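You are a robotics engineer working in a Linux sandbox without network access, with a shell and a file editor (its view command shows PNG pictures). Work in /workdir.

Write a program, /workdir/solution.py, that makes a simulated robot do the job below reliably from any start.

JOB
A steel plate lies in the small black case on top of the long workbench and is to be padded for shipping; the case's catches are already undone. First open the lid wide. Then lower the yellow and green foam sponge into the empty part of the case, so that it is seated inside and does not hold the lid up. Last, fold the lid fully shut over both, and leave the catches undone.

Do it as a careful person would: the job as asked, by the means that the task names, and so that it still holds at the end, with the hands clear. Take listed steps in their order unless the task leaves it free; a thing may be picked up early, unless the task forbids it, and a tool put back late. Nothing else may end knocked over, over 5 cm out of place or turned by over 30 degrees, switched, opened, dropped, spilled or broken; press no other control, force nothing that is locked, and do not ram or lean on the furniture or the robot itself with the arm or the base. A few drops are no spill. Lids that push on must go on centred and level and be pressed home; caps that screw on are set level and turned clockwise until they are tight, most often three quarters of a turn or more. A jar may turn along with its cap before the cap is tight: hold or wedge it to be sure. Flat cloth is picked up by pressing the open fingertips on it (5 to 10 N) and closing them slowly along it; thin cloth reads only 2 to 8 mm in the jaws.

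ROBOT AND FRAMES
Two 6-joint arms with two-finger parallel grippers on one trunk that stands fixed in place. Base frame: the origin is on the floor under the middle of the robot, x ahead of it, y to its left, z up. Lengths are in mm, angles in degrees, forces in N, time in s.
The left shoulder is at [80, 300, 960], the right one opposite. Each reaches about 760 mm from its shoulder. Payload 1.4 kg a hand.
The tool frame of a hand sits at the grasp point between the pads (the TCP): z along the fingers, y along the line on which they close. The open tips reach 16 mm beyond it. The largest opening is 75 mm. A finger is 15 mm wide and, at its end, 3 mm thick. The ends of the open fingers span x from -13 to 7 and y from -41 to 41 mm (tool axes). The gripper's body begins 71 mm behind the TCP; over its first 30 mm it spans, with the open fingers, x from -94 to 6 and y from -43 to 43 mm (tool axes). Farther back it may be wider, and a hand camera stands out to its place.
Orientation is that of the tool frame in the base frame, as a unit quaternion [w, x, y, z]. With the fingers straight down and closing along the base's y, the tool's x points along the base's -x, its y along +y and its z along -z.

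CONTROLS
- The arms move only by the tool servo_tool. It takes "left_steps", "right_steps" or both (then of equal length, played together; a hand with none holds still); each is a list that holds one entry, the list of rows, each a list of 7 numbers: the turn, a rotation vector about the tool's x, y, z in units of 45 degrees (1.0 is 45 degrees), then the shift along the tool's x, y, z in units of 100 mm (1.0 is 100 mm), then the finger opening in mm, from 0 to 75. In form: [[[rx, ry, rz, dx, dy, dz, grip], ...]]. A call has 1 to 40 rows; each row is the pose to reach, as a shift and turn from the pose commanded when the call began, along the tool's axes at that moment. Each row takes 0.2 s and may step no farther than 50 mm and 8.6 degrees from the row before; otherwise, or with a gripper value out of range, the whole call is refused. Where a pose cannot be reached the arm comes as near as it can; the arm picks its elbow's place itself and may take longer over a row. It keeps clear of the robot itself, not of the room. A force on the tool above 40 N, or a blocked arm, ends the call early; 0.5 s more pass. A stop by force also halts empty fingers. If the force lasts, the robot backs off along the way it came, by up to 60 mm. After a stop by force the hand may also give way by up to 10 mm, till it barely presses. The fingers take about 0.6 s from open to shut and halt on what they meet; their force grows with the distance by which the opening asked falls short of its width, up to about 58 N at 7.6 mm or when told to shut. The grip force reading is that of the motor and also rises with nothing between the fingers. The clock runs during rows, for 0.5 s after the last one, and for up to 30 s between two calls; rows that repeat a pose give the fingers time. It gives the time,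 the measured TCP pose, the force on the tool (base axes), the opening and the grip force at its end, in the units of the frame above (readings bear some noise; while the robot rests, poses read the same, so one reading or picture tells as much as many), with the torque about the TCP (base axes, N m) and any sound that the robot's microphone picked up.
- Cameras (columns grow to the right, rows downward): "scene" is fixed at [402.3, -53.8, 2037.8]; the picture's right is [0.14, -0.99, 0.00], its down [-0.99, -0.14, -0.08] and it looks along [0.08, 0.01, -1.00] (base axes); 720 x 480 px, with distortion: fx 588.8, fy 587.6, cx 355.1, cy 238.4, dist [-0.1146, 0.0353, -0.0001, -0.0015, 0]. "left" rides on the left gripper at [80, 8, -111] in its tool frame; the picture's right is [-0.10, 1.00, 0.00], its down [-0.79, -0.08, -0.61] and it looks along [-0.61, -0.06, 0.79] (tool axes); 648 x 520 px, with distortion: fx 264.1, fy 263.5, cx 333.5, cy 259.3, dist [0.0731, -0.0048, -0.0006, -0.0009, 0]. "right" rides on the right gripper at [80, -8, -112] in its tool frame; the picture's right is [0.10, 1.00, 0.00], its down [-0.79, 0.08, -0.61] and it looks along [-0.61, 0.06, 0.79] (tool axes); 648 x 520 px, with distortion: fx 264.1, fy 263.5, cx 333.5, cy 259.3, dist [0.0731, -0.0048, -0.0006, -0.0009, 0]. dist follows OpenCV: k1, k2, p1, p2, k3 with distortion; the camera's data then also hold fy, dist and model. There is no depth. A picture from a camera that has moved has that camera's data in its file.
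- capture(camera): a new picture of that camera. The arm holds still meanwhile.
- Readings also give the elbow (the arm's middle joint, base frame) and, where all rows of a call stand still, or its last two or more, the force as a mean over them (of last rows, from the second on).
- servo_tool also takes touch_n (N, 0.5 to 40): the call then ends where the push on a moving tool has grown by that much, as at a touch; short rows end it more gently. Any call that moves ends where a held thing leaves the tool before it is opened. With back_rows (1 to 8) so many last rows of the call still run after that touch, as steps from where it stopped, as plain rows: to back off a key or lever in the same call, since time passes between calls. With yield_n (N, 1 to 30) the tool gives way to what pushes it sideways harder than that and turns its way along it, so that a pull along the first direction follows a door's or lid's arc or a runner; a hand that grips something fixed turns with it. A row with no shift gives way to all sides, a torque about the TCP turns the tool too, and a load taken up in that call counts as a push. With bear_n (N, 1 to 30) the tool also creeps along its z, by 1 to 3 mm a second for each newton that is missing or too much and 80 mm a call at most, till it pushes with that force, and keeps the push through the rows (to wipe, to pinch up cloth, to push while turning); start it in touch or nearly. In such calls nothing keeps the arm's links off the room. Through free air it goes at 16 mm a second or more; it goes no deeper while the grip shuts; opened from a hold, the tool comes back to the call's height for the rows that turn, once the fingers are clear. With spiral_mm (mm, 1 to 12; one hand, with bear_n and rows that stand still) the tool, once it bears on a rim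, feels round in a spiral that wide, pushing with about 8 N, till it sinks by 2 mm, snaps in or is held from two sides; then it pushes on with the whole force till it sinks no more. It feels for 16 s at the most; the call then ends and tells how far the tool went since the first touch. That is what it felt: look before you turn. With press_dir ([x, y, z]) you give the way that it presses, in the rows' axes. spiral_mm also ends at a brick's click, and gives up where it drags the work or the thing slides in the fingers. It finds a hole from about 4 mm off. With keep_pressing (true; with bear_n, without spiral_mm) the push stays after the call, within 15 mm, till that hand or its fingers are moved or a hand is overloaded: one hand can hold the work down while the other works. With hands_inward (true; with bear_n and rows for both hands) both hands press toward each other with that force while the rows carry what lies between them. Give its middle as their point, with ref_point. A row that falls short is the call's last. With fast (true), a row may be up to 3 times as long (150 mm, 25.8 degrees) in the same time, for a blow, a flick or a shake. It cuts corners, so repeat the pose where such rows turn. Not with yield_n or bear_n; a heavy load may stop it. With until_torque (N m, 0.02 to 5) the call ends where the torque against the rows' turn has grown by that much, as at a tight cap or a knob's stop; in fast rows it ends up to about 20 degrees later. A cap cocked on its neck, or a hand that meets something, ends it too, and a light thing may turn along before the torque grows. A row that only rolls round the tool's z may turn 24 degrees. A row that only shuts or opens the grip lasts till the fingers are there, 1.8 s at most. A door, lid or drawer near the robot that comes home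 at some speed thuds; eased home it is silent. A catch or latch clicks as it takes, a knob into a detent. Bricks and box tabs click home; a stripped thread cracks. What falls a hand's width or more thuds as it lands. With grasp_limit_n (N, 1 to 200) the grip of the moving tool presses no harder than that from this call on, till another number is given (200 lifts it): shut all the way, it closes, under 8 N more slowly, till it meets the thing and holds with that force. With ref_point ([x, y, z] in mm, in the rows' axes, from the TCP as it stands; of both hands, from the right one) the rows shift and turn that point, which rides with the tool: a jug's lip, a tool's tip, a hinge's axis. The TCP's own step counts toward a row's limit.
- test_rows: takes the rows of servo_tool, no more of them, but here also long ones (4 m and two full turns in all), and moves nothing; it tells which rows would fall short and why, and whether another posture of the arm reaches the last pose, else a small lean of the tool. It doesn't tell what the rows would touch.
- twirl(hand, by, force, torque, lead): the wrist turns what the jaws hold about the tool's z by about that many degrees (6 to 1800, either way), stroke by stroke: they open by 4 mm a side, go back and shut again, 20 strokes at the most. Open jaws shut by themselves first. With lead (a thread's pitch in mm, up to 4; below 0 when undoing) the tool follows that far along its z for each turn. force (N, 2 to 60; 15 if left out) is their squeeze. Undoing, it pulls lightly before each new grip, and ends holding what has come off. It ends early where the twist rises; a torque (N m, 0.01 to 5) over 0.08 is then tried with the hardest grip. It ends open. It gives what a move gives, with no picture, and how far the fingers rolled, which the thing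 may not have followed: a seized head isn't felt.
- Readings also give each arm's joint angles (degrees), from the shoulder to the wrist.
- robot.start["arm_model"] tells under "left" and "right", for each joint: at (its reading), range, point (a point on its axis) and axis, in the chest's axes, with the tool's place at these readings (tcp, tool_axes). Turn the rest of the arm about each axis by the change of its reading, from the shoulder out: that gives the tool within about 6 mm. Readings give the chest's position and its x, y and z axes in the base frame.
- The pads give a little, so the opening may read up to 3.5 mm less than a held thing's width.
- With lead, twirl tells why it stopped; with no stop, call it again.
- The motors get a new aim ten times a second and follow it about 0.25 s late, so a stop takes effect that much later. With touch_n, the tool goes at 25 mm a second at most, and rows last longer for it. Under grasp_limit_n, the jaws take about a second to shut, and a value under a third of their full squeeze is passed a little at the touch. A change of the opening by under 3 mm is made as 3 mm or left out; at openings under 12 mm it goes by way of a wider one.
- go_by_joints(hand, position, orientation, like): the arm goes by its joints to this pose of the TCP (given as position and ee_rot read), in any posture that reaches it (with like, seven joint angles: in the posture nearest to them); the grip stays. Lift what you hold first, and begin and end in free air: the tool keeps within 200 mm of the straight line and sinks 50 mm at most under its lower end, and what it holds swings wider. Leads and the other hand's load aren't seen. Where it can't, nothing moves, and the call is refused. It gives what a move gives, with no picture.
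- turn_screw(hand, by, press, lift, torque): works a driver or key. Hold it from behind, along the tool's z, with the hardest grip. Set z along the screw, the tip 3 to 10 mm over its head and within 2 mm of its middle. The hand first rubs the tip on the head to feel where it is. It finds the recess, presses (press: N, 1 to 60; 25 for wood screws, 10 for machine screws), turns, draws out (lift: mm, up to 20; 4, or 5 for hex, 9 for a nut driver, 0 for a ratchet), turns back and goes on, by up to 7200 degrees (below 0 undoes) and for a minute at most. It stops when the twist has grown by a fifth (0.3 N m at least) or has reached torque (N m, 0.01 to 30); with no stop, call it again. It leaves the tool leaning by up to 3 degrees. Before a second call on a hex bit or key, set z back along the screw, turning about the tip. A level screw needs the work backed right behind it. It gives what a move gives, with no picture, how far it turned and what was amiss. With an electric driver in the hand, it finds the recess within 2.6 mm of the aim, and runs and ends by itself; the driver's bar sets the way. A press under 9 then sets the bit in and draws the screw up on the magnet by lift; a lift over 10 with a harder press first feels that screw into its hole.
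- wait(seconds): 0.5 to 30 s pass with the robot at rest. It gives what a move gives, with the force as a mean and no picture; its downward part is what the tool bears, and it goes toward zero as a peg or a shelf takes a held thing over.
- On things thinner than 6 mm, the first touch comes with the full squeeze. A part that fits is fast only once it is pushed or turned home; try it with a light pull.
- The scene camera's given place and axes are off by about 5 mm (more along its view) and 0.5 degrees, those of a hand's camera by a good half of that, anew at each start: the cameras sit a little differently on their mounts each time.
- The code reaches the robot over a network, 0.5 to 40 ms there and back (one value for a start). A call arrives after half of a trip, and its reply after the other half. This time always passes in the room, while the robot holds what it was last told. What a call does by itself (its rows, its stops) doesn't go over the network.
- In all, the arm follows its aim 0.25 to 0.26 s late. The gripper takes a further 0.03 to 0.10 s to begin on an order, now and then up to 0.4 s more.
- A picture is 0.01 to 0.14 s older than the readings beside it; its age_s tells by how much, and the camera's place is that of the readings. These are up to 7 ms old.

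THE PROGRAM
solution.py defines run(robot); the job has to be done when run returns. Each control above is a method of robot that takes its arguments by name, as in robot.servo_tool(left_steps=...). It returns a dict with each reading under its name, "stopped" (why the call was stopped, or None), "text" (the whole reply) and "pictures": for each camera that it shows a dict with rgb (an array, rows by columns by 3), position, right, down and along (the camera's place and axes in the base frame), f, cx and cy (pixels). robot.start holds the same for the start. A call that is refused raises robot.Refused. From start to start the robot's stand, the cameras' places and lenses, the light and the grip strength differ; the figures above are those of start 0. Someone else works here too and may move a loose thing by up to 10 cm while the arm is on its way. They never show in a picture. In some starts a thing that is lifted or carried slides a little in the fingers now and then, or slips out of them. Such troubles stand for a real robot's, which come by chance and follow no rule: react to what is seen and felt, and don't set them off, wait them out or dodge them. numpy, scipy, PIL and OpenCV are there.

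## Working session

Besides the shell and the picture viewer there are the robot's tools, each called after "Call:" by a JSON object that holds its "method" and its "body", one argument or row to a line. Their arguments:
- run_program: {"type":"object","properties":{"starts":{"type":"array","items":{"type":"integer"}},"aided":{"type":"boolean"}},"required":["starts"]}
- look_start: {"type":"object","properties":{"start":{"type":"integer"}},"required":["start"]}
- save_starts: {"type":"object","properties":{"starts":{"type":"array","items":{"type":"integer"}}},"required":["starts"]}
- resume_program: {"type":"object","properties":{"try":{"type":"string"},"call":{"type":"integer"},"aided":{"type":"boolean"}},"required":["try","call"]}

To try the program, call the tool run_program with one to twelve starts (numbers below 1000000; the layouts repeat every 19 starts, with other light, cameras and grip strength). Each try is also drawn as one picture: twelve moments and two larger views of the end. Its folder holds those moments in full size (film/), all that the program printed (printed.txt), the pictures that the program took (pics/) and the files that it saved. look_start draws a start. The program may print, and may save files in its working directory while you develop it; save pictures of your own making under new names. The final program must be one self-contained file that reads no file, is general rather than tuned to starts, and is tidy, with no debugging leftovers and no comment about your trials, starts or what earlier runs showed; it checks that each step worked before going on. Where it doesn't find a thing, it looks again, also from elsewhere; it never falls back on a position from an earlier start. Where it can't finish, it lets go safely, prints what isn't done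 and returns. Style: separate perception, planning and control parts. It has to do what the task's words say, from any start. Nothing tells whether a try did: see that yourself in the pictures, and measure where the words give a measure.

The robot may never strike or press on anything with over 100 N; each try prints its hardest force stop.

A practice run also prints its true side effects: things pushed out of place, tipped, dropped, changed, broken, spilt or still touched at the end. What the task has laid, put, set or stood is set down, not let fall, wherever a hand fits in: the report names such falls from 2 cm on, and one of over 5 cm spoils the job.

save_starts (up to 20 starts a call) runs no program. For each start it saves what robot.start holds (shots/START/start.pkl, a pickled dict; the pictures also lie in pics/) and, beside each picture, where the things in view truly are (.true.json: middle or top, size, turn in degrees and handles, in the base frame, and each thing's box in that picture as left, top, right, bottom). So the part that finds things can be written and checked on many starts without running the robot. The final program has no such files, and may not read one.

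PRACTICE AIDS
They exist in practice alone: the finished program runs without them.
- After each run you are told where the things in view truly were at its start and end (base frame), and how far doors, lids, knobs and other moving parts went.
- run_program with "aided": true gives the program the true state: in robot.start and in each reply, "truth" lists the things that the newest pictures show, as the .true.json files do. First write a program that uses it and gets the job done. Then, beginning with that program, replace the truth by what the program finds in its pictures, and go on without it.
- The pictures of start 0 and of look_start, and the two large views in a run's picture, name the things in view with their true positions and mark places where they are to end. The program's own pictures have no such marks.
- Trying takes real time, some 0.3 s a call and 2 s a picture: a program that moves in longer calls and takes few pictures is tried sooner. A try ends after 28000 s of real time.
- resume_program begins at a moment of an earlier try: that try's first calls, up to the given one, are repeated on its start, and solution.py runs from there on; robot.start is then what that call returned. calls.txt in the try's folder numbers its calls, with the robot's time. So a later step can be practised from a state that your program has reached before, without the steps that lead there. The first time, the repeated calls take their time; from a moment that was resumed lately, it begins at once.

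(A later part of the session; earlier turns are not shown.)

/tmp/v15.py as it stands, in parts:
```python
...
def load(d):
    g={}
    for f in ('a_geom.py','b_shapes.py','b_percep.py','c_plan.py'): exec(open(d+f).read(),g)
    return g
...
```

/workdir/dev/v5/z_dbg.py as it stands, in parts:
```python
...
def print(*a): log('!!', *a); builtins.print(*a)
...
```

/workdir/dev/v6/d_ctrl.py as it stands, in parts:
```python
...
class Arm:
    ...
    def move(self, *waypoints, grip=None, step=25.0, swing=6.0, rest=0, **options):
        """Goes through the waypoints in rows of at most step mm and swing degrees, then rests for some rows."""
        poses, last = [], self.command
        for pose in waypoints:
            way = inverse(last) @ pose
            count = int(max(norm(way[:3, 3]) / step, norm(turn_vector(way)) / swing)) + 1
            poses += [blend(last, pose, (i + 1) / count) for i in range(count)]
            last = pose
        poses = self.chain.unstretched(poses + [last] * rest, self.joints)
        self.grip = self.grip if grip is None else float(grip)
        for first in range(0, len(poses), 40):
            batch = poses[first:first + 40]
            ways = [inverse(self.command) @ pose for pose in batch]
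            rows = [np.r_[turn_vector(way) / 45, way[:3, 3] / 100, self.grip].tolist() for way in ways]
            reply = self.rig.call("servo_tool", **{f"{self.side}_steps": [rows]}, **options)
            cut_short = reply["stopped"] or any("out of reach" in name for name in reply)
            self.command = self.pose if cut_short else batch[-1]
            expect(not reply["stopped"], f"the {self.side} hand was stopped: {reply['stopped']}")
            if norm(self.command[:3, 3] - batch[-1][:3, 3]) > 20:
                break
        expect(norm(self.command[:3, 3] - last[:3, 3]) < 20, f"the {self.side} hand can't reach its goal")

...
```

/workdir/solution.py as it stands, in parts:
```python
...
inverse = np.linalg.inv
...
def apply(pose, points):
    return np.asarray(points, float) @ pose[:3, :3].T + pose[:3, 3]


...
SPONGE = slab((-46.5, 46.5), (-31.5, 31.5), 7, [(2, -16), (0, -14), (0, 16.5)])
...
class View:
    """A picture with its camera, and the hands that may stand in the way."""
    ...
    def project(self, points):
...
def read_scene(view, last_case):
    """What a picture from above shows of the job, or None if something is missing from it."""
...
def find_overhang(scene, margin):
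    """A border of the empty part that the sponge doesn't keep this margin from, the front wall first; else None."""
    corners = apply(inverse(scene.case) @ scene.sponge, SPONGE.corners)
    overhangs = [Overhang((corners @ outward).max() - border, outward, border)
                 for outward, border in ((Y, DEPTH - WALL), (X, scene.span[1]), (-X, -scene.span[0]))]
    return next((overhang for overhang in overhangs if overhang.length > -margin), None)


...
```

Call:
{"method": "run_program", "body": {
  "starts": [839990,852001,864012,876023,888023,900043,912038,924056,936057,948077,960076,972071],
  "aided": false
}}

```text
start 839990: the program ran to its end; ended at 148 s after 86 calls; force stops 0; side effects: none; picture: runs/034_start839990/film.png
truly, at the start (base frame, mm): small socket case lid middle [580.0, -70.0, 969.0], turned to -0.0 degrees (shut 0.0, open 105.0); sponge middle [470.0, 140.0, 936.0]; oily rag middle [518.0, 280.0, 924.0], its own corners [[613.0, 382.0, 923.0], [417.0, 376.0, 925.0], [422.0, 179.0, 924.0], [619.0, 182.0, 923.0]], 100% lying open; small socket case right catch middle [428.0, 4.0, 953.0], turned to 80.0 degrees (shut 0.0, open 80.0); bench mat middle [492.0, -601.0, 920.0], its own corners [[624.0, -347.0, 923.0], [376.0, -347.0, 903.0], [377.0, -847.0, 892.0], [617.0, -848.0, 923.0]], 96% lying open; small socket case middle [571.0, -53.0, 939.0], turned -152.0 degrees; small socket case left catch middle [603.0, 97.0, 953.0], turned to 80.0 degrees (shut 0.0, open 80.0); steel plate middle [641.0, -38.0, 931.0], turned -62.0 degrees; nailer case left catch middle [546.0, -181.0, 540.0], turned to -0.0 degrees (shut 0.0, open 80.0); nailer case right catch middle [546.0, -459.0, 540.0], turned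 to -0.0 degrees (shut 0.0, open 80.0)
truly, at the end (base frame, mm): small socket case lid middle [580.0, -70.0, 969.0], turned to -0.0 degrees (shut 0.0, open 105.0); sponge middle [519.0, -73.0, 941.0]; small socket case top [580.0, -70.0, 925.0], turned -152.0 degrees; oily rag middle [518.0, 280.0, 924.0], its own corners [[613.0, 382.0, 923.0], [417.0, 376.0, 925.0], [422.0, 179.0, 924.0], [619.0, 182.0, 923.0]], 100% lying open; bench mat middle [492.0, -601.0, 920.0], its own corners [[624.0, -347.0, 923.0], [376.0, -347.0, 903.0], [378.0, -847.0, 892.0], [617.0, -848.0, 923.0]], 96% lying open; small socket case right catch middle [428.0, 4.0, 953.0], turned to 80.0 degrees (shut 0.0, open 80.0); palm sander switch middle [570.0, 714.0, 1022.0], turned to -0.0 degrees (shut 0.0, open 50.0)
truly, parts that move: small socket case lid turns from 0 (shut) to 105 (open) degrees: -0 at the start, -0 to 105 on the way, -0 at the end; small socket case right catch turns from 0 (shut) to 80 (open) degrees: 80 at the start, 80 to 80 on the way, 80 at the end; small socket case left catch turns from 0 (shut) to 80 (open) degrees: 80 at the start, 80 to 80 on the way, 80 at the end; nailer case left catch turns from 0 (shut) to 80 (open) degrees: -0 at the start, -0 to -0 on the way, -0 at the end; nailer case right catch turns from 0 (shut) to 80 (open) degrees: -0 at the start, -0 to -0 on the way, -0 at the end; palm sander switch turns from 0 (shut) to 50 (open) degrees: -0 at the start, -0 to -0 on the way, -0 at the end

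start 852001: the program ran to its end; ended at 148 s after 85 calls; force stops 0; side effects: none; picture: runs/034_start852001/film.png
truly, at the start (base frame, mm): small socket case lid middle [580.0, -70.0, 969.0], turned to -0.0 degrees (shut 0.0, open 105.0); sponge middle [470.0, 140.0, 936.0]; oily rag middle [518.0, 280.0, 924.0], its own corners [[613.0, 382.0, 923.0], [417.0, 376.0, 925.0], [422.0, 179.0, 924.0], [619.0, 182.0, 923.0]], 100% lying open; small socket case right catch middle [428.0, 4.0, 953.0], turned to 80.0 degrees (shut 0.0, open 80.0); bench mat middle [492.0, -601.0, 920.0], its own corners [[624.0, -347.0, 923.0], [376.0, -347.0, 903.0], [377.0, -847.0, 892.0], [617.0, -848.0, 923.0]], 96% lying open; small socket case middle [571.0, -53.0, 939.0], turned -152.0 degrees; small socket case left catch middle [603.0, 97.0, 953.0], turned to 80.0 degrees (shut 0.0, open 80.0); steel plate middle [641.0, -38.0, 931.0], turned -62.0 degrees; nailer case left catch middle [546.0, -181.0, 540.0], turned to -0.0 degrees (shut 0.0, open 80.0); nailer case right catch middle [546.0, -459.0, 540.0], turned to -0.0 degrees (shut 0.0, open 80.0)
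truly, at the end (base frame, mm): small socket case lid middle [580.0, -70.0, 969.0], turned to -0.0 degrees (shut 0.0, open 105.0); sponge middle [520.0, -72.0, 941.0]; small socket case top [580.0, -70.0, 925.0], turned -152.0 degrees; oily rag middle [518.0, 280.0, 924.0], its own corners [[613.0, 382.0, 923.0], [417.0, 376.0, 925.0], [422.0, 179.0, 924.0], [619.0, 182.0, 923.0]], 100% lying open; bench mat middle [492.0, -601.0, 920.0], its own corners [[624.0, -347.0, 923.0], [376.0, -347.0, 903.0], [377.0, -847.0, 892.0], [617.0, -848.0, 923.0]], 96% lying open; small socket case right catch middle [428.0, 4.0, 953.0], turned to 80.0 degrees (shut 0.0, open 80.0); palm sander switch middle [570.0, 714.0, 1022.0], turned to -0.0 degrees (shut 0.0, open 50.0); small socket case left catch middle [603.0, 97.0, 953.0], turned to 80.0 degrees (shut 0.0, open 80.0)
truly, parts that move: small socket case lid turns from 0 (shut) to 105 (open) degrees: -0 at the start, -0 to 105 on the way, -0 at the end; small socket case right catch turns from 0 (shut) to 80 (open) degrees: 80 at the start, 80 to 80 on the way, 80 at the end; small socket case left catch turns from 0 (shut) to 80 (open) degrees: 80 at the start, 80 to 80 on the way, 80 at the end; nailer case left catch turns from 0 (shut) to 80 (open) degrees: -0 at the start, -0 to -0 on the way, -0 at the end; nailer case right catch turns from 0 (shut) to 80 (open) degrees: -0 at the start, -0 to -0 on the way, -0 at the end; palm sander switch turns from 0 (shut) to 50 (open) degrees: -0 at the start, -0 to -0 on the way, -0 at the end

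start 864012: the program ran to its end; ended at 153 s after 88 calls; force stops 0; side effects: none; picture: runs/034_start864012/film.png
truly, at the start (base frame, mm): small socket case lid middle [580.0, -70.0, 969.0], turned to -0.0 degrees (shut 0.0, open 105.0); sponge middle [470.0, 140.0, 936.0]; oily rag middle [518.0, 280.0, 924.0], its own corners [[613.0, 382.0, 923.0], [417.0, 376.0, 925.0], [422.0, 179.0, 924.0], [619.0, 182.0, 923.0]], 100% lying open; small socket case right catch middle [428.0, 4.0, 953.0], turned to 80.0 degrees (shut 0.0, open 80.0); bench mat middle [492.0, -601.0, 920.0], its own corners [[624.0, -347.0, 923.0], [376.0, -347.0, 903.0], [377.0, -847.0, 892.0], [617.0, -848.0, 923.0]], 96% lying open; small socket case middle [571.0, -53.0, 939.0], turned -152.0 degrees; small socket case left catch middle [603.0, 97.0, 953.0], turned to 80.0 degrees (shut 0.0, open 80.0); nailer case left catch middle [546.0, -181.0, 540.0], turned to -0.0 degrees (shut 0.0, open 80.0); nailer case right catch middle [546.0, -459.0, 540.0], turned to -0.0 degrees (shut 0.0, open 80.0)
truly, at the end (base frame, mm): small socket case lid middle [580.0, -70.0, 969.0], turned to -0.0 degrees (shut 0.0, open 105.0); sponge middle [509.0, -80.0, 941.0]; small socket case top [580.0, -70.0, 925.0], turned -152.0 degrees; oily rag middle [518.0, 280.0, 924.0], its own corners [[613.0, 382.0, 923.0], [417.0, 376.0, 925.0], [422.0, 179.0, 924.0], [619.0, 182.0, 923.0]], 100% lying open; bench mat middle [492.0, -601.0, 920.0], its own corners [[624.0, -347.0, 923.0], [376.0, -347.0, 903.0], [377.0, -847.0, 892.0], [617.0, -848.0, 923.0]], 96% lying open; small socket case right catch middle [428.0, 4.0, 953.0], turned to 80.0 degrees (shut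 0.0, open 80.0)
truly, parts that move: small socket case lid turns from 0 (shut) to 105 (open) degrees: -0 at the start, -0 to 105 on the way, -0 at the end; small socket case right catch turns from 0 (shut) to 80 (open) degrees: 80 at the start, 80 to 80 on the way, 80 at the end; small socket case left catch turns from 0 (shut) to 80 (open) degrees: 80 at the start, 80 to 80 on the way, 80 at the end; nailer case left catch turns from 0 (shut) to 80 (open) degrees: -0 at the start, -0 to -0 on the way, -0 at the end; nailer case right catch turns from 0 (shut) to 80 (open) degrees: -0 at the start, -0 to -0 on the way, -0 at the end; palm sander switch turns from 0 (shut) to 50 (open) degrees: -0 at the start, -0 to -0 on the way, -0 at the end

start 876023: the program ran to its end; ended at 152 s after 89 calls; force stops 0; side effects: none; picture: runs/034_start876023/film.png
truly, at the start (base frame, mm): small socket case lid middle [580.0, -70.0, 969.0], turned to -0.0 degrees (shut 0.0, open 105.0); sponge middle [470.0, 140.0, 936.0]; oily rag middle [518.0, 280.0, 924.0], its own corners [[613.0, 382.0, 923.0], [417.0, 376.0, 925.0], [422.0, 179.0, 924.0], [619.0, 182.0, 923.0]], 100% lying open; small socket case right catch middle [428.0, 4.0, 953.0], turned to 80.0 degrees (shut 0.0, open 80.0); bench mat middle [492.0, -601.0, 920.0], its own corners [[624.0, -347.0, 923.0], [376.0, -347.0, 903.0], [377.0, -847.0, 892.0], [617.0, -848.0, 923.0]], 96% lying open; small socket case middle [571.0, -53.0, 939.0], turned -152.0 degrees; small socket case left catch middle [603.0, 97.0, 953.0], turned to 80.0 degrees (shut 0.0, open 80.0); steel plate middle [641.0, -38.0, 931.0], turned -62.0 degrees; nailer case left catch middle [546.0, -181.0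, 540.0], turned to -0.0 degrees (shut 0.0, open 80.0); nailer case right catch middle [546.0, -459.0, 540.0], turned to -0.0 degrees (shut 0.0, open 80.0)
truly, at the end (base frame, mm): small socket case lid middle [580.0, -70.0, 969.0], turned to -0.0 degrees (shut 0.0, open 105.0); sponge middle [515.0, -64.0, 941.0]; small socket case top [580.0, -70.0, 925.0], turned -152.0 degrees; oily rag middle [518.0, 280.0, 924.0], its own corners [[613.0, 382.0, 923.0], [417.0, 376.0, 925.0], [422.0, 179.0, 924.0], [619.0, 182.0, 923.0]], 100% lying open; bench mat middle [492.0, -601.0, 920.0], its own corners [[624.0, -347.0, 923.0], [376.0, -347.0, 903.0], [377.0, -847.0, 892.0], [617.0, -848.0, 923.0]], 96% lying open; small socket case right catch middle [428.0, 4.0, 953.0], turned to 80.0 degrees (shut 0.0, open 80.0); palm sander switch middle [570.0, 714.0, 1022.0], turned to -0.0 degrees (shut 0.0, open 50.0)
truly, parts that move: small socket case lid turns from 0 (shut) to 105 (open) degrees: -0 at the start, -0 to 105 on the way, -0 at the end; small socket case right catch turns from 0 (shut) to 80 (open) degrees: 80 at the start, 80 to 80 on the way, 80 at the end; small socket case left catch turns from 0 (shut) to 80 (open) degrees: 80 at the start, 80 to 80 on the way, 80 at the end; nailer case left catch turns from 0 (shut) to 80 (open) degrees: -0 at the start, -0 to -0 on the way, -0 at the end; nailer case right catch turns from 0 (shut) to 80 (open) degrees: -0 at the start, -0 to -0 on the way, -0 at the end; palm sander switch turns from 0 (shut) to 50 (open) degrees: -0 at the start, -0 to -0 on the way, -0 at the end

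start 888023: the program ran to its end; ended at 152 s after 87 calls; force stops 0; side effects: none; picture: runs/034_start888023/film.png
truly, at the start (base frame, mm): small socket case lid middle [580.0, -120.0, 969.0], turned to -0.0 degrees (shut 0.0, open 105.0); sponge middle [470.0, 90.0, 936.0]; oily rag middle [518.0, 230.0, 924.0], its own corners [[613.0, 332.0, 923.0], [417.0, 326.0, 925.0], [422.0, 129.0, 924.0], [619.0, 132.0, 923.0]], 100% lying open; small socket case right catch middle [428.0, -46.0, 953.0], turned to 80.0 degrees (shut 0.0, open 80.0); small socket case middle [571.0, -103.0, 939.0], turned -152.0 degrees; small socket case left catch middle [603.0, 47.0, 953.0], turned to 80.0 degrees (shut 0.0, open 80.0); bench mat middle [492.0, -651.0, 920.0], its own corners [[624.0, -397.0, 923.0], [376.0, -397.0, 903.0], [377.0, -897.0, 892.0], [617.0, -898.0, 923.0]], 96% lying open; steel plate middle [641.0, -88.0, 931.0], turned -62.0 degrees; nailer case left catch middle [546.0, -231.0, 540.0], turned to -0.0 degrees (shut 0.0, open 80.0)
truly, at the end (base frame, mm): small socket case lid middle [580.0, -120.0, 969.0], turned to -0.0 degrees (shut 0.0, open 105.0); sponge middle [513.0, -127.0, 941.0]; small socket case top [580.0, -120.0, 925.0], turned -152.0 degrees; oily rag middle [518.0, 230.0, 924.0], its own corners [[613.0, 332.0, 923.0], [417.0, 326.0, 925.0], [422.0, 129.0, 924.0], [619.0, 132.0, 923.0]], 100% lying open; bench mat middle [492.0, -651.0, 920.0], its own corners [[624.0, -397.0, 923.0], [376.0, -397.0, 903.0], [377.0, -897.0, 892.0], [617.0, -898.0, 923.0]], 96% lying open; small socket case right catch middle [428.0, -46.0, 953.0], turned to 80.0 degrees (shut 0.0, open 80.0); palm sander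 switch middle [570.0, 664.0, 1022.0], turned to -0.0 degrees (shut 0.0, open 50.0); small socket case middle [571.0, -103.0, 939.0], turned -152.0 degrees; palm sander middle [540.0, 746.0, 998.0], turned 20.0 degrees; sander pad middle [551.0, 721.0, 930.0], turned to 0.0 degrees (shut 0.0, open 360.0)
truly, parts that move: small socket case lid turns from 0 (shut) to 105 (open) degrees: -0 at the start, -0 to 105 on the way, -0 at the end; small socket case right catch turns from 0 (shut) to 80 (open) degrees: 80 at the start, 80 to 80 on the way, 80 at the end; small socket case left catch turns from 0 (shut) to 80 (open) degrees: 80 at the start, 80 to 80 on the way, 80 at the end; nailer case left catch turns from 0 (shut) to 80 (open) degrees: -0 at the start, -0 to -0 on the way, -0 at the end; palm sander switch turns from 0 (shut) to 50 (open) degrees: -0 at the start, -0 to -0 on the way, -0 at the end; sander pad turns from 0 (shut) to 360 (open) degrees: 0 at the start, 0 to 0 on the way, 0 at the end

start 900043: the program ran to its end; ended at 142 s after 86 calls; force stops 0; side effects: none; picture: runs/034_start900043/film.png
truly, at the start (base frame, mm): small socket case lid middle [530.0, -20.0, 969.0], turned to -0.0 degrees (shut 0.0, open 105.0); sponge middle [420.0, 190.0, 936.0]; oily rag middle [468.0, 330.0, 924.0], its own corners [[563.0, 432.0, 923.0], [367.0, 426.0, 925.0], [372.0, 229.0, 924.0], [569.0, 232.0, 923.0]], 100% lying open; bench mat middle [442.0, -551.0, 920.0], its own corners [[574.0, -297.0, 923.0], [326.0, -297.0, 903.0], [327.0, -797.0, 892.0], [567.0, -798.0, 923.0]], 96% lying open; small socket case right catch middle [378.0, 54.0, 953.0], turned to 80.0 degrees (shut 0.0, open 80.0); small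 socket case left catch middle [553.0, 147.0, 953.0], turned to 80.0 degrees (shut 0.0, open 80.0); small socket case middle [521.0, -3.0, 939.0], turned -152.0 degrees; paper cut list middle [710.0, 360.0, 920.0], its own corners [[787.0, 519.0, 920.0], [575.0, 474.0, 920.0], [633.0, 201.0, 920.0], [845.0, 246.0, 920.0]], 100% lying open
truly, at the end (base frame, mm): small socket case lid middle [530.0, -20.0, 969.0], turned to -0.0 degrees (shut 0.0, open 105.0); sponge middle [460.0, -36.0, 941.0]; small socket case top [530.0, -20.0, 925.0], turned -152.0 degrees; oily rag middle [468.0, 330.0, 924.0], its own corners [[563.0, 432.0, 923.0], [367.0, 426.0, 925.0], [372.0, 229.0, 924.0], [569.0, 232.0, 923.0]], 100% lying open; bench mat middle [442.0, -551.0, 920.0], its own corners [[574.0, -297.0, 923.0], [326.0, -297.0, 903.0], [327.0, -797.0, 892.0], [567.0, -798.0, 923.0]], 96% lying open; small socket case right catch middle [378.0, 54.0, 953.0], turned to 80.0 degrees (shut 0.0, open 80.0); small socket case left catch middle [553.0, 147.0, 953.0], turned to 80.0 degrees (shut 0.0, open 80.0); palm sander switch middle [520.0, 764.0, 1022.0], turned to -0.0 degrees (shut 0.0, open 50.0)
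truly, parts that move: small socket case lid turns from 0 (shut) to 105 (open) degrees: -0 at the start, -0 to 105 on the way, -0 at the end; small socket case right catch turns from 0 (shut) to 80 (open) degrees: 80 at the start, 80 to 80 on the way, 80 at the end; small socket case left catch turns from 0 (shut) to 80 (open) degrees: 80 at the start, 80 to 80 on the way, 80 at the end; palm sander switch turns from 0 (shut) to 50 (open) degrees: -0 at the start, -0 to -0 on the way, -0 at the end

start 912038: the program ran to its end; ended at 150 s after 87 calls; force stops 0; side effects: none; picture: runs/034_start912038/film.png
truly, at the start (base frame, mm): small socket case lid middle [580.0, -70.0, 969.0], turned to -0.0 degrees (shut 0.0, open 105.0); sponge middle [470.0, 140.0, 936.0]; oily rag middle [518.0, 280.0, 924.0], its own corners [[613.0, 382.0, 923.0], [417.0, 376.0, 925.0], [422.0, 179.0, 924.0], [619.0, 182.0, 923.0]], 100% lying open; small socket case right catch middle [428.0, 4.0, 953.0], turned to 80.0 degrees (shut 0.0, open 80.0); bench mat middle [492.0, -601.0, 920.0], its own corners [[624.0, -347.0, 923.0], [376.0, -347.0, 903.0], [377.0, -847.0, 892.0], [617.0, -848.0, 923.0]], 96% lying open; small socket case middle [571.0, -53.0, 939.0], turned -152.0 degrees; small socket case left catch middle [603.0, 97.0, 953.0], turned to 80.0 degrees (shut 0.0, open 80.0); steel plate middle [641.0, -38.0, 931.0], turned -62.0 degrees; nailer case left catch middle [546.0, -181.0, 540.0], turned to -0.0 degrees (shut 0.0, open 80.0); nailer case right catch middle [546.0, -459.0, 540.0], turned to -0.0 degrees (shut 0.0, open 80.0)
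truly, at the end (base frame, mm): small socket case lid middle [580.0, -70.0, 969.0], turned to -0.0 degrees (shut 0.0, open 105.0); sponge middle [521.0, -74.0, 941.0]; small socket case top [580.0, -70.0, 925.0], turned -152.0 degrees; oily rag middle [518.0, 280.0, 924.0], its own corners [[613.0, 382.0, 923.0], [417.0, 376.0, 925.0], [422.0, 179.0, 924.0], [619.0, 182.0, 923.0]], 100% lying open; bench mat middle [492.0, -601.0, 920.0], its own corners [[624.0, -347.0, 923.0], [376.0, -347.0, 903.0], [378.0, -847.0, 892.0], [617.0, -848.0, 923.0]], 96% lying open; small socket case right catch middle [428.0, 4.0, 953.0], turned to 80.0 degrees (shut 0.0, open 80.0); palm sander switch middle [570.0, 714.0, 1022.0], turned to -0.0 degrees (shut 0.0, open 50.0)
truly, parts that move: small socket case lid turns from 0 (shut) to 105 (open) degrees: -0 at the start, -0 to 105 on the way, -0 at the end; small socket case right catch turns from 0 (shut) to 80 (open) degrees: 80 at the start, 80 to 80 on the way, 80 at the end; small socket case left catch turns from 0 (shut) to 80 (open) degrees: 80 at the start, 80 to 80 on the way, 80 at the end; nailer case left catch turns from 0 (shut) to 80 (open) degrees: -0 at the start, -0 to -0 on the way, -0 at the end; nailer case right catch turns from 0 (shut) to 80 (open) degrees: -0 at the start, -0 to -0 on the way, -0 at the end; palm sander switch turns from 0 (shut) to 50 (open) degrees: -0 at the start, -0 to -0 on the way, -0 at the end

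start 924056: the program ran to its end; ended at 156 s after 90 calls; force stops 0; side effects: none; picture: runs/034_start924056/film.png
truly, at the start (base frame, mm): small socket case lid middle [580.0, -120.0, 969.0], turned to -0.0 degrees (shut 0.0, open 105.0); sponge middle [470.0, 90.0, 936.0]; oily rag middle [518.0, 230.0, 924.0], its own corners [[613.0, 332.0, 923.0], [417.0, 326.0, 925.0], [422.0, 129.0, 924.0], [619.0, 132.0, 923.0]], 100% lying open; small socket case right catch middle [428.0, -46.0, 953.0], turned to 80.0 degrees (shut 0.0, open 80.0); small socket case middle [571.0, -103.0, 939.0], turned -152.0 degrees; small socket case left catch middle [603.0, 47.0, 953.0], turned to 80.0 degrees (shut 0.0, open 80.0); bench mat middle [492.0, -651.0, 920.0], its own corners [[624.0, -397.0, 923.0], [376.0, -397.0, 903.0], [377.0, -897.0, 892.0], [617.0, -898.0, 923.0]], 96% lying open; steel plate middle [641.0, -88.0, 931.0], turned -62.0 degrees; nailer case left catch middle [546.0, -231.0, 540.0], turned to -0.0 degrees (shut 0.0, open 80.0)
truly, at the end (base frame, mm): small socket case lid middle [580.0, -120.0, 969.0], turned to -0.0 degrees (shut 0.0, open 105.0); sponge middle [513.0, -126.0, 941.0]; small socket case top [580.0, -120.0, 925.0], turned -152.0 degrees; oily rag middle [518.0, 230.0, 924.0], its own corners [[613.0, 332.0, 923.0], [417.0, 326.0, 925.0], [422.0, 129.0, 924.0], [619.0, 132.0, 923.0]], 100% lying open; bench mat middle [492.0, -651.0, 920.0], its own corners [[624.0, -397.0, 923.0], [376.0, -397.0, 903.0], [377.0, -897.0, 892.0], [617.0, -898.0, 923.0]], 96% lying open; small socket case right catch middle [428.0, -46.0, 953.0], turned to 80.0 degrees (shut 0.0, open 80.0); small socket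 case middle [571.0, -103.0, 939.0], turned -152.0 degrees
truly, parts that move: small socket case lid turns from 0 (shut) to 105 (open) degrees: -0 at the start, -0 to 105 on the way, -0 at the end; small socket case right catch turns from 0 (shut) to 80 (open) degrees: 80 at the start, 80 to 80 on the way, 80 at the end; small socket case left catch turns from 0 (shut) to 80 (open) degrees: 80 at the start, 80 to 80 on the way, 80 at the end; nailer case left catch turns from 0 (shut) to 80 (open) degrees: -0 at the start, -0 to -0 on the way, -0 at the end; palm sander switch turns from 0 (shut) to 50 (open) degrees: -0 at the start, -0 to -0 on the way, -0 at the end; sander pad turns from 0 (shut) to 360 (open) degrees: 0 at the start, 0 to 0 on the way, 0 at the end

start 936057: the program ran to its end; ended at 152 s after 88 calls; force stops 0; side effects: none; picture: runs/034_start936057/film.png
truly, at the start (base frame, mm): small socket case lid middle [580.0, -70.0, 969.0], turned to -0.0 degrees (shut 0.0, open 105.0); sponge middle [470.0, 140.0, 936.0]; oily rag middle [518.0, 280.0, 924.0], its own corners [[613.0, 382.0, 923.0], [417.0, 376.0, 925.0], [422.0, 179.0, 924.0], [619.0, 182.0, 923.0]], 100% lying open; small socket case right catch middle [428.0, 4.0, 953.0], turned to 80.0 degrees (shut 0.0, open 80.0); bench mat middle [492.0, -601.0, 920.0], its own corners [[624.0, -347.0, 923.0], [376.0, -347.0, 903.0], [377.0, -847.0, 892.0], [617.0, -848.0, 923.0]], 96% lying open; small socket case middle [571.0, -53.0, 939.0], turned -152.0 degrees; small socket case left catch middle [603.0, 97.0, 953.0], turned to 80.0 degrees (shut 0.0, open 80.0); steel plate middle [641.0, -38.0, 931.0], turned -62.0 degrees; nailer case left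 catch middle [546.0, -181.0, 540.0], turned to -0.0 degrees (shut 0.0, open 80.0); nailer case right catch middle [546.0, -459.0, 540.0], turned to -0.0 degrees (shut 0.0, open 80.0)
truly, at the end (base frame, mm): small socket case lid middle [580.0, -70.0, 969.0], turned to -0.0 degrees (shut 0.0, open 105.0); sponge middle [517.0, -69.0, 941.0]; small socket case top [580.0, -70.0, 925.0], turned -152.0 degrees; oily rag middle [518.0, 280.0, 924.0], its own corners [[613.0, 382.0, 923.0], [417.0, 376.0, 925.0], [422.0, 179.0, 924.0], [619.0, 182.0, 923.0]], 100% lying open; bench mat middle [492.0, -601.0, 920.0], its own corners [[624.0, -347.0, 923.0], [376.0, -347.0, 903.0], [377.0, -847.0, 892.0], [617.0, -848.0, 923.0]], 96% lying open; small socket case right catch middle [428.0, 4.0, 953.0], turned to 80.0 degrees (shut 0.0, open 80.0); palm sander switch middle [570.0, 714.0, 1022.0], turned to -0.0 degrees (shut 0.0, open 50.0); small socket case left catch middle [603.0, 97.0, 953.0], turned to 80.0 degrees (shut 0.0, open 80.0)
truly, parts that move: small socket case lid turns from 0 (shut) to 105 (open) degrees: -0 at the start, -0 to 105 on the way, -0 at the end; small socket case right catch turns from 0 (shut) to 80 (open) degrees: 80 at the start, 80 to 80 on the way, 80 at the end; small socket case left catch turns from 0 (shut) to 80 (open) degrees: 80 at the start, 80 to 80 on the way, 80 at the end; nailer case left catch turns from 0 (shut) to 80 (open) degrees: -0 at the start, -0 to -0 on the way, -0 at the end; nailer case right catch turns from 0 (shut) to 80 (open) degrees: -0 at the start, -0 to -0 on the way, -0 at the end; palm sander switch turns from 0 (shut) to 50 (open) degrees: -0 at the start, -0 to -0 on the way, -0 at the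 end

start 948077: the program ran to its end; ended at 170 s after 101 calls; force stops 0; side effects: none; picture: runs/034_start948077/film.png
truly, at the start (base frame, mm): small socket case lid middle [530.0, -20.0, 969.0], turned to -0.0 degrees (shut 0.0, open 105.0); sponge middle [420.0, 190.0, 936.0]; oily rag middle [468.0, 330.0, 924.0], its own corners [[563.0, 432.0, 923.0], [367.0, 426.0, 925.0], [372.0, 229.0, 924.0], [569.0, 232.0, 923.0]], 100% lying open; bench mat middle [442.0, -551.0, 920.0], its own corners [[574.0, -297.0, 923.0], [326.0, -297.0, 903.0], [327.0, -797.0, 892.0], [567.0, -798.0, 923.0]], 96% lying open; small socket case right catch middle [378.0, 54.0, 953.0], turned to 80.0 degrees (shut 0.0, open 80.0); small socket case left catch middle [553.0, 147.0, 953.0], turned to 80.0 degrees (shut 0.0, open 80.0); small socket case middle [521.0, -3.0, 939.0], turned -152.0 degrees; paper cut list middle [710.0, 360.0, 920.0], its own corners [[787.0, 519.0, 920.0], [575.0, 474.0, 920.0], [633.0, 201.0, 920.0], [845.0, 246.0, 920.0]], 100% lying open
truly, at the end (base frame, mm): small socket case lid middle [530.0, -20.0, 969.0], turned to -0.0 degrees (shut 0.0, open 105.0); sponge middle [463.0, -7.0, 941.0]; small socket case top [530.0, -20.0, 925.0], turned -152.0 degrees; oily rag middle [468.0, 330.0, 924.0], its own corners [[563.0, 432.0, 923.0], [367.0, 426.0, 925.0], [372.0, 229.0, 924.0], [569.0, 232.0, 923.0]], 100% lying open; bench mat middle [442.0, -551.0, 920.0], its own corners [[574.0, -297.0, 923.0], [326.0, -297.0, 903.0], [327.0, -797.0, 892.0], [567.0, -798.0, 923.0]], 96% lying open; small socket case right catch middle [378.0, 54.0, 953.0], turned to 80.0 degrees (shut 0.0, open 80.0); small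 socket case left catch middle [553.0, 147.0, 953.0], turned to 80.0 degrees (shut 0.0, open 80.0); paper cut list middle [710.0, 360.0, 920.0], its own corners [[787.0, 519.0, 920.0], [575.0, 474.0, 920.0], [633.0, 201.0, 920.0], [845.0, 246.0, 920.0]], 100% lying open
truly, parts that move: small socket case lid turns from 0 (shut) to 105 (open) degrees: -0 at the start, -0 to 105 on the way, -0 at the end; small socket case right catch turns from 0 (shut) to 80 (open) degrees: 80 at the start, 80 to 80 on the way, 80 at the end; small socket case left catch turns from 0 (shut) to 80 (open) degrees: 80 at the start, 80 to 80 on the way, 80 at the end; palm sander switch turns from 0 (shut) to 50 (open) degrees: -0 at the start, -0 to -0 on the way, -0 at the end

start 960076: the program ran to its end; ended at 147 s after 84 calls; force stops 0; side effects: none; picture: runs/034_start960076/film.png
truly, at the start (base frame, mm): small socket case lid middle [580.0, -70.0, 969.0], turned to -0.0 degrees (shut 0.0, open 105.0); sponge middle [470.0, 140.0, 936.0]; oily rag middle [518.0, 280.0, 924.0], its own corners [[613.0, 382.0, 923.0], [417.0, 376.0, 925.0], [422.0, 179.0, 924.0], [619.0, 182.0, 923.0]], 100% lying open; small socket case right catch middle [428.0, 4.0, 953.0], turned to 80.0 degrees (shut 0.0, open 80.0); bench mat middle [492.0, -601.0, 920.0], its own corners [[624.0, -347.0, 923.0], [376.0, -347.0, 903.0], [377.0, -847.0, 892.0], [617.0, -848.0, 923.0]], 96% lying open; small socket case middle [571.0, -53.0, 939.0], turned -152.0 degrees; small socket case left catch middle [603.0, 97.0, 953.0], turned to 80.0 degrees (shut 0.0, open 80.0); nailer case left catch middle [546.0, -181.0, 540.0], turned to -0.0 degrees (shut 0.0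, open 80.0); nailer case right catch middle [546.0, -459.0, 540.0], turned to -0.0 degrees (shut 0.0, open 80.0)
truly, at the end (base frame, mm): small socket case lid middle [580.0, -70.0, 969.0], turned to -0.0 degrees (shut 0.0, open 105.0); sponge middle [508.0, -84.0, 941.0]; small socket case top [580.0, -70.0, 925.0], turned -152.0 degrees; oily rag middle [518.0, 280.0, 924.0], its own corners [[613.0, 382.0, 923.0], [417.0, 376.0, 925.0], [422.0, 179.0, 924.0], [619.0, 182.0, 923.0]], 100% lying open; bench mat middle [492.0, -601.0, 920.0], its own corners [[624.0, -347.0, 923.0], [376.0, -347.0, 903.0], [377.0, -847.0, 892.0], [617.0, -848.0, 923.0]], 96% lying open; small socket case right catch middle [428.0, 4.0, 953.0], turned to 80.0 degrees (shut 0.0, open 80.0)
truly, parts that move: small socket case lid turns from 0 (shut) to 105 (open) degrees: -0 at the start, -0 to 105 on the way, -0 at the end; small socket case right catch turns from 0 (shut) to 80 (open) degrees: 80 at the start, 80 to 80 on the way, 80 at the end; small socket case left catch turns from 0 (shut) to 80 (open) degrees: 80 at the start, 80 to 80 on the way, 80 at the end; nailer case left catch turns from 0 (shut) to 80 (open) degrees: -0 at the start, -0 to -0 on the way, -0 at the end; nailer case right catch turns from 0 (shut) to 80 (open) degrees: -0 at the start, -0 to -0 on the way, -0 at the end; palm sander switch turns from 0 (shut) to 50 (open) degrees: -0 at the start, -0 to -0 on the way, -0 at the end

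start 972071: the program ran to its end; ended at 151 s after 87 calls; force stops 0; side effects: none; picture: runs/034_start972071/film.png
truly, at the start (base frame, mm): small socket case lid middle [580.0, -120.0, 969.0], turned to -0.0 degrees (shut 0.0, open 105.0); sponge middle [470.0, 90.0, 936.0]; oily rag middle [518.0, 230.0, 924.0], its own corners [[613.0, 332.0, 923.0], [417.0, 326.0, 925.0], [422.0, 129.0, 924.0], [619.0, 132.0, 923.0]], 100% lying open; small socket case right catch middle [428.0, -46.0, 953.0], turned to 80.0 degrees (shut 0.0, open 80.0); small socket case middle [571.0, -103.0, 939.0], turned -152.0 degrees; small socket case left catch middle [603.0, 47.0, 953.0], turned to 80.0 degrees (shut 0.0, open 80.0); bench mat middle [492.0, -651.0, 920.0], its own corners [[624.0, -397.0, 923.0], [376.0, -397.0, 903.0], [377.0, -897.0, 892.0], [617.0, -898.0, 923.0]], 96% lying open; nailer case left catch middle [546.0, -231.0, 540.0], turned to -0.0 degrees (shut 0.0, open 80.0)
truly, at the end (base frame, mm): small socket case lid middle [580.0, -120.0, 969.0], turned to -0.0 degrees (shut 0.0, open 105.0); sponge middle [514.0, -130.0, 941.0]; small socket case top [580.0, -120.0, 925.0], turned -152.0 degrees; oily rag middle [518.0, 230.0, 924.0], its own corners [[613.0, 332.0, 923.0], [417.0, 326.0, 925.0], [422.0, 129.0, 924.0], [619.0, 132.0, 923.0]], 100% lying open; bench mat middle [492.0, -651.0, 920.0], its own corners [[624.0, -397.0, 923.0], [376.0, -397.0, 903.0], [377.0, -897.0, 892.0], [617.0, -898.0, 923.0]], 96% lying open; small socket case right catch middle [428.0, -46.0, 953.0], turned to 80.0 degrees (shut 0.0, open 80.0); palm sander switch middle [570.0, 664.0, 1022.0], turned to -0.0 degrees (shut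 0.0, open 50.0); small socket case middle [571.0, -103.0, 939.0], turned -152.0 degrees; palm sander middle [540.0, 746.0, 998.0], turned 20.0 degrees; sander pad middle [551.0, 721.0, 930.0], turned to 0.0 degrees (shut 0.0, open 360.0)
truly, parts that move: small socket case lid turns from 0 (shut) to 105 (open) degrees: -0 at the start, -0 to 105 on the way, -0 at the end; small socket case right catch turns from 0 (shut) to 80 (open) degrees: 80 at the start, 80 to 80 on the way, 80 at the end; small socket case left catch turns from 0 (shut) to 80 (open) degrees: 80 at the start, 80 to 80 on the way, 80 at the end; nailer case left catch turns from 0 (shut) to 80 (open) degrees: -0 at the start, -0 to -0 on the way, -0 at the end; palm sander switch turns from 0 (shut) to 50 (open) degrees: -0 at the start, -0 to -0 on the way, -0 at the end; sander pad turns from 0 (shut) to 360 (open) degrees: 0 at the start, 0 to 0 on the way, 0 at the end
```

```bash
cd /workdir; for d in runs/034_start*; do echo "$d: $(cat $d/printed.txt | tr '\n' '|')"; done; tr '\n' ';' < runs/034_start948077/calls.txt | sed 's/servo_tool/m/g; s/capture/c/g'; echo; ls runs/034_start948077/pics | grep png | tr '\n' ' '
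```

```text
runs/034_start839990: 
runs/034_start852001: 
runs/034_start864012: 
runs/034_start876023: 
runs/034_start888023: 
runs/034_start900043: 
runs/034_start912038: 
runs/034_start924056: 
runs/034_start936057: 
runs/034_start948077: 
runs/034_start960076: 
runs/034_start972071: 
1 1.6 s m;2 1.7 s c;3 2.9 s m;4 3.0 s c;5 3.0 s c;6 8.3 s m;7 9.9 s m;8 9.9 s c;9 13.4 s m;10 13.4 s c;11 18.1 s m;12 18.2 s c;13 19.8 s m;14 21.4 s m;15 23.5 s m;16 26.3 s m;17 29.8 s m;18 29.9 s c;19 31.9 s m;20 32.9 s m;21 32.9 s c;22 35.5 s m;23 36.5 s m;24 37.4 s m;25 40.2 s m;26 43.3 s m;27 47.5 s m;28 47.5 s c;29 52.2 s m;30 52.2 s c;31 57.4 s m;32 58.3 s m;33 60.9 s m;34 60.9 s c;35 64.2 s m;36 64.2 s c;37 67.9 s m;38 67.9 s c;39 69.3 s m;40 69.3 s c;41 70.9 s m;42 71.0 s c;43 72.2 s m;44 72.2 s c;45 76.0 s m;46 76.0 s c;47 78.0 s m;48 81.4 s m;49 81.4 s c;50 81.5 s c;51 83.6 s m;52 84.6 s m;53 88.5 s m;54 90.5 s m;55 91.4 s m;56 92.4 s m;57 92.4 s c;58 94.2 s m;59 96.1 s m;60 97.7 s m;61 100.5 s m;62 104.6 s m;63 104.7 s c;64 109.4 s m;65 109.5 s c;66 111.7 s m;67 111.7 s c;68 112.8 s m;69 114.7 s m;70 115.7 s m;71 118.4 s m;72 121.0 s m;73 122.5 s m;74 125.3 s m;75 129.7 s m;76 129.7 s c;77 131.5 s m;78 131.5 s c;79 133.7 s m;80 134.7 s m;81 134.7 s c;82 137.4 s m;83 138.3 s m;84 142.2 s m;85 142.2 s c;86 146.1 s m;87 146.2 s c;88 150.2 s m;89 152.2 s m;90 153.1 s m;91 154.1 s m;92 155.0 s m;93 156.0 s m;94 156.9 s m;95 160.7 s m;96 162.2 s m;97 162.9 s m;98 163.0 s c;99 165.0 s m;100 169.6 s m;101 169.6 s c;
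000_left.png 000_right.png 000_scene.png 002_left.png 004_right.png 005_scene.png 009_right.png 012_left.png 014_left.png 022_right.png 026_right.png 035_right.png 038_right.png 043_scene.png 045_left.png 048_left.png 050_left.png 052_left.png 054_left.png 057_left.png 061_left.png 062_left.png 070_left.png 078_scene.png 080_left.png 083_left.png 094_scene.png 096_right.png 099_right.png 104_right.png 107_right.png 120_right.png 123_scene.png 
```

View /workdir/runs/034_start948077/film.png

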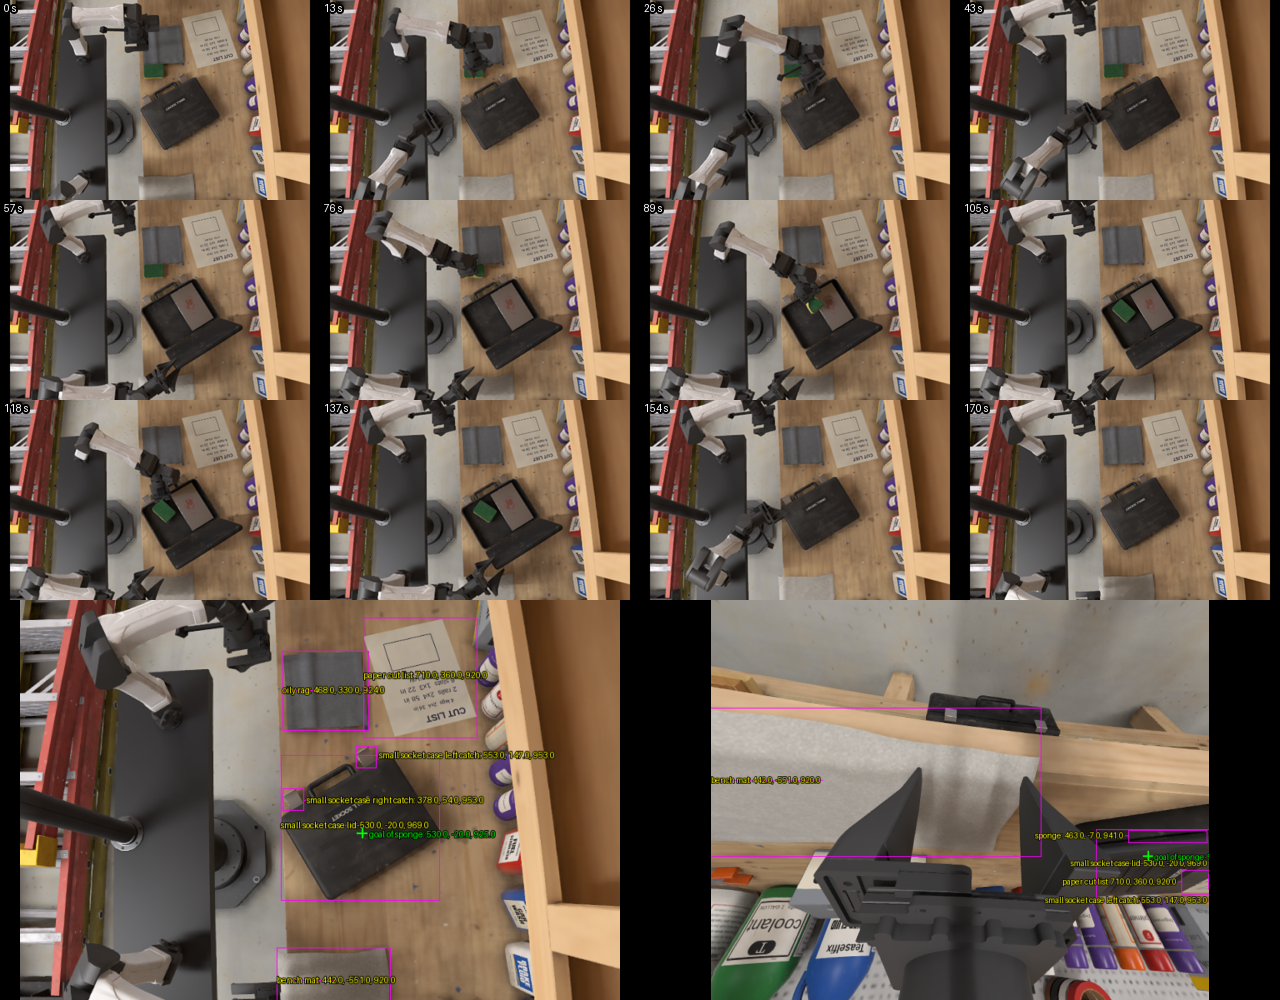

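```bash
cd /workdir; python - <<'E'
import json,cv2,numpy as np
from solution import *
np.set_printoptions(precision=1,suppress=True)
d='runs/034_start948077/pics/'
ims=[];last=None
for n in ('043','078','094'):
    p=json.load(open(d+n+'_scene.json')); p={k:(np.array(v) if isinstance(v,list) else v) for k,v in p.items()}
    im=cv2.imread(d+n+'_scene.png'); p['rgb']=im[...,::-1].copy()
    v=View(p); s=read_scene(v,last); last=s.case
    c=apply(inverse(s.case)@s.sponge,SPONGE.corners)
    print(n,'span',s.span,'mid',apply(inverse(s.case),s.sponge[:3,3]),'x',c[:,0].min().round(1),c[:,0].max().round(1),'y',c[:,1].max().round(1),find_overhang(s,3))
    u=v.project(apply(s.case,(0,110,0))).astype(int)
    if n!='043': ims.append(cv2.resize((255*(im[u[1]-110:u[1]+110,u[0]-110:u[0]+110]/255.)**.6).astype(np.uint8),None,fx=2.5,fy=2.5,interpolation=cv2.INTER_CUBIC))
for n in ('080',):
    im=cv2.imread(d+n+'_left.png'); ims.append(cv2.resize((255*(im/255.)**.6).astype(np.uint8),(685,550)))
cv2.imwrite('/tmp/a.png',np.hstack(ims))
E
```

```text
043 span (np.float64(-145.0), np.float64(9.0)) mid [  0.4 351.1 -16.9] x -52.9 53.8 y 398.0 Overhang(length=np.float64(183.03265756128053), outward=array([0., 1., 0.]), border=215.0)
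078 span (np.float64(-145.0), np.float64(9.0)) mid [-55.3 162.2 -16.9] x -96.5 -14.1 y 213.7 Overhang(length=np.float64(-1.2954973903572977), outward=array([0., 1., 0.]), border=215.0)
094 span (np.float64(-145.0), np.float64(9.0)) mid [-51.6 157.1 -16.9] x -96.8 -6.3 y 210.0 None
```

View /tmp/a.png

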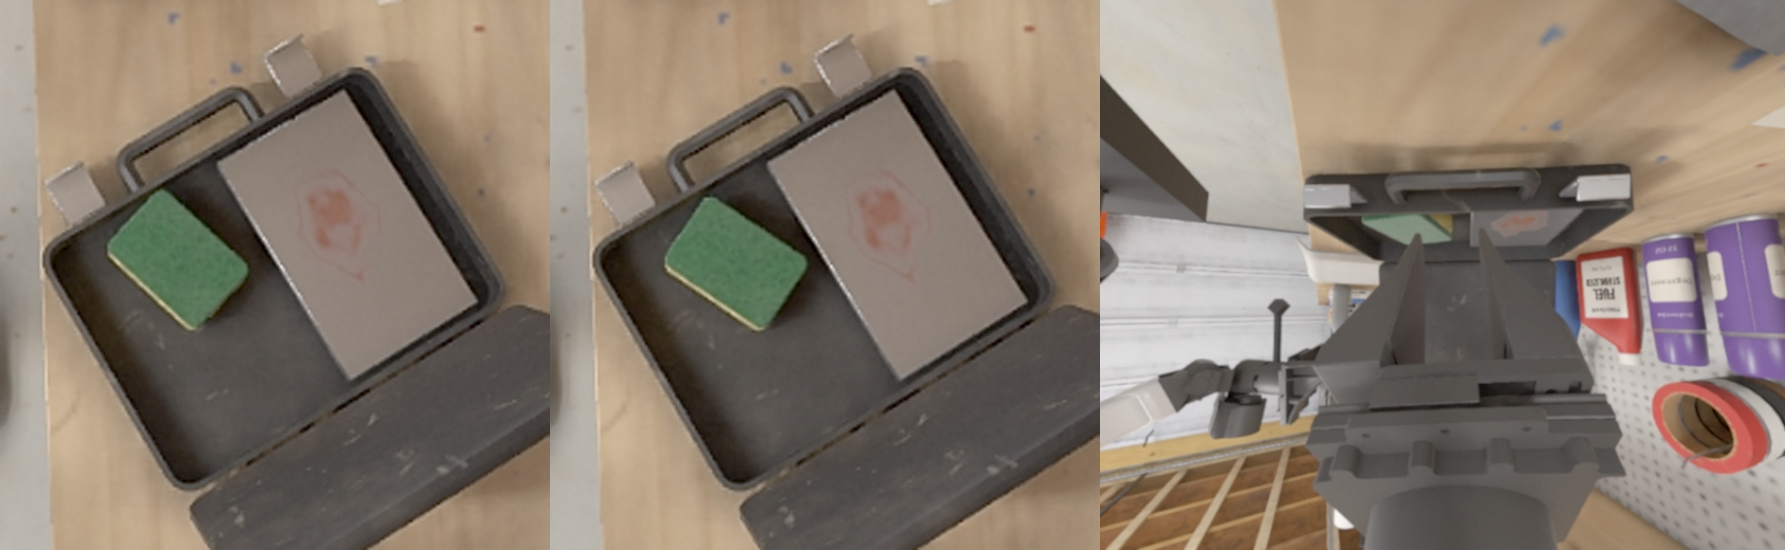

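```bash
cd /workdir; cmp solution.py runs/034_start972071/solution.py && cmp solution.py runs/033_start712003/solution.py && echo same; grep -nE "^import|^from|print\(|#" solution.py | grep -v "=====" | cut -c1-150
```

```text
same
6:from collections import namedtuple
7:from contextlib import suppress
8:from itertools import cycle, product
10:import cv2
11:import numpy as np
12:from scipy.spatial import ConvexHull
13:from scipy.spatial.transform import Rotation
16:# Geometry
127:# The things and the hand
130:HALF_WIDTH, DEPTH = 150.0, 220.0  # of the case
133:RIM_HEIGHT = 958.0  # over the floor, on a workbench; the pictures refine it
139:FITTINGS = ([box((x - 9, x + 9), (219, 256), (-22, -7)) for x in (-56, 56)]  # the handle's bends
140:            + [box((x - 20, x + 20), (219, 262), (-12, 14)) for x in (-99, 99)])  # the undone catches
141:HINGE = box((-138, 138), (4, 14), (-8, 4))  # in the lid's frame
150:FINGER_SECTIONS = [(16, -4.7, 2.8), (10, -11.2, 3.0), (-8, -24.4, 6.8), (-45, -47.5, 21.4)]  # z, least x, thickness
166:# Perception
169:Scene = namedtuple("Scene", "case is_open span sponge")  # span: the empty part of the case, along its hinge
171:GOOD, FAIR, POOR = 0.88, 0.75, 0.6  # shares of an outline that are matched
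194:        self.light = float(np.percentile(self.tones.mean(2), 65))  # about the tone of the bench and the wall
373:    scores[..., xs < 250] = -np.inf  # the robot's own black stand
522:# Planning
529:HOOK_TIP = np.array([0.0, HOOK_OPENING / 2, TIP_REACH])  # the leading edge of the lower fingertip
532:CARRY_HEIGHT, CARRY_PITCH = INNER_HEIGHT + 14, 8.0  # over the bed; raising the far end spares the arm's reach
534:Transfer = namedtuple("Transfer", "sponge grip bed")  # grip: the tool in the sponge's frame; bed: in the case's frame
535:Overhang = namedtuple("Overhang", "length outward border")  # border: how far along outward it lies in the case's frame
596:    lean = pitch / 2 if abs(pitch) > 10 else 0  # a sponge that is found propped up keeps some of its slope till let go
641:    STIFFNESS = np.radians([80.0, 80.0, 80.0, 10.0, 10.0, 10.0])  # N m per degree
642:    ELBOW, LEAST_BEND = 2, 28.0  # with a straighter elbow, the arm neither follows nor feels well
703:# Control
842:# The job
853:        self.low_error = self.high_error = np.eye(4)  # from the surveyed case to where the right hand finds it
884:    # ---- Looking ----
922:    # ---- The lid ----
931:        nearer = case @ shift(0, 10, 0)  # from too far a guess, the wall's foot could be taken for the handle
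1005:    # ---- The sponge ----
1103:            print(f"Starting the step over: {trouble}.")
1108:    print(f"Not done: {job.unfinished()}.")
```

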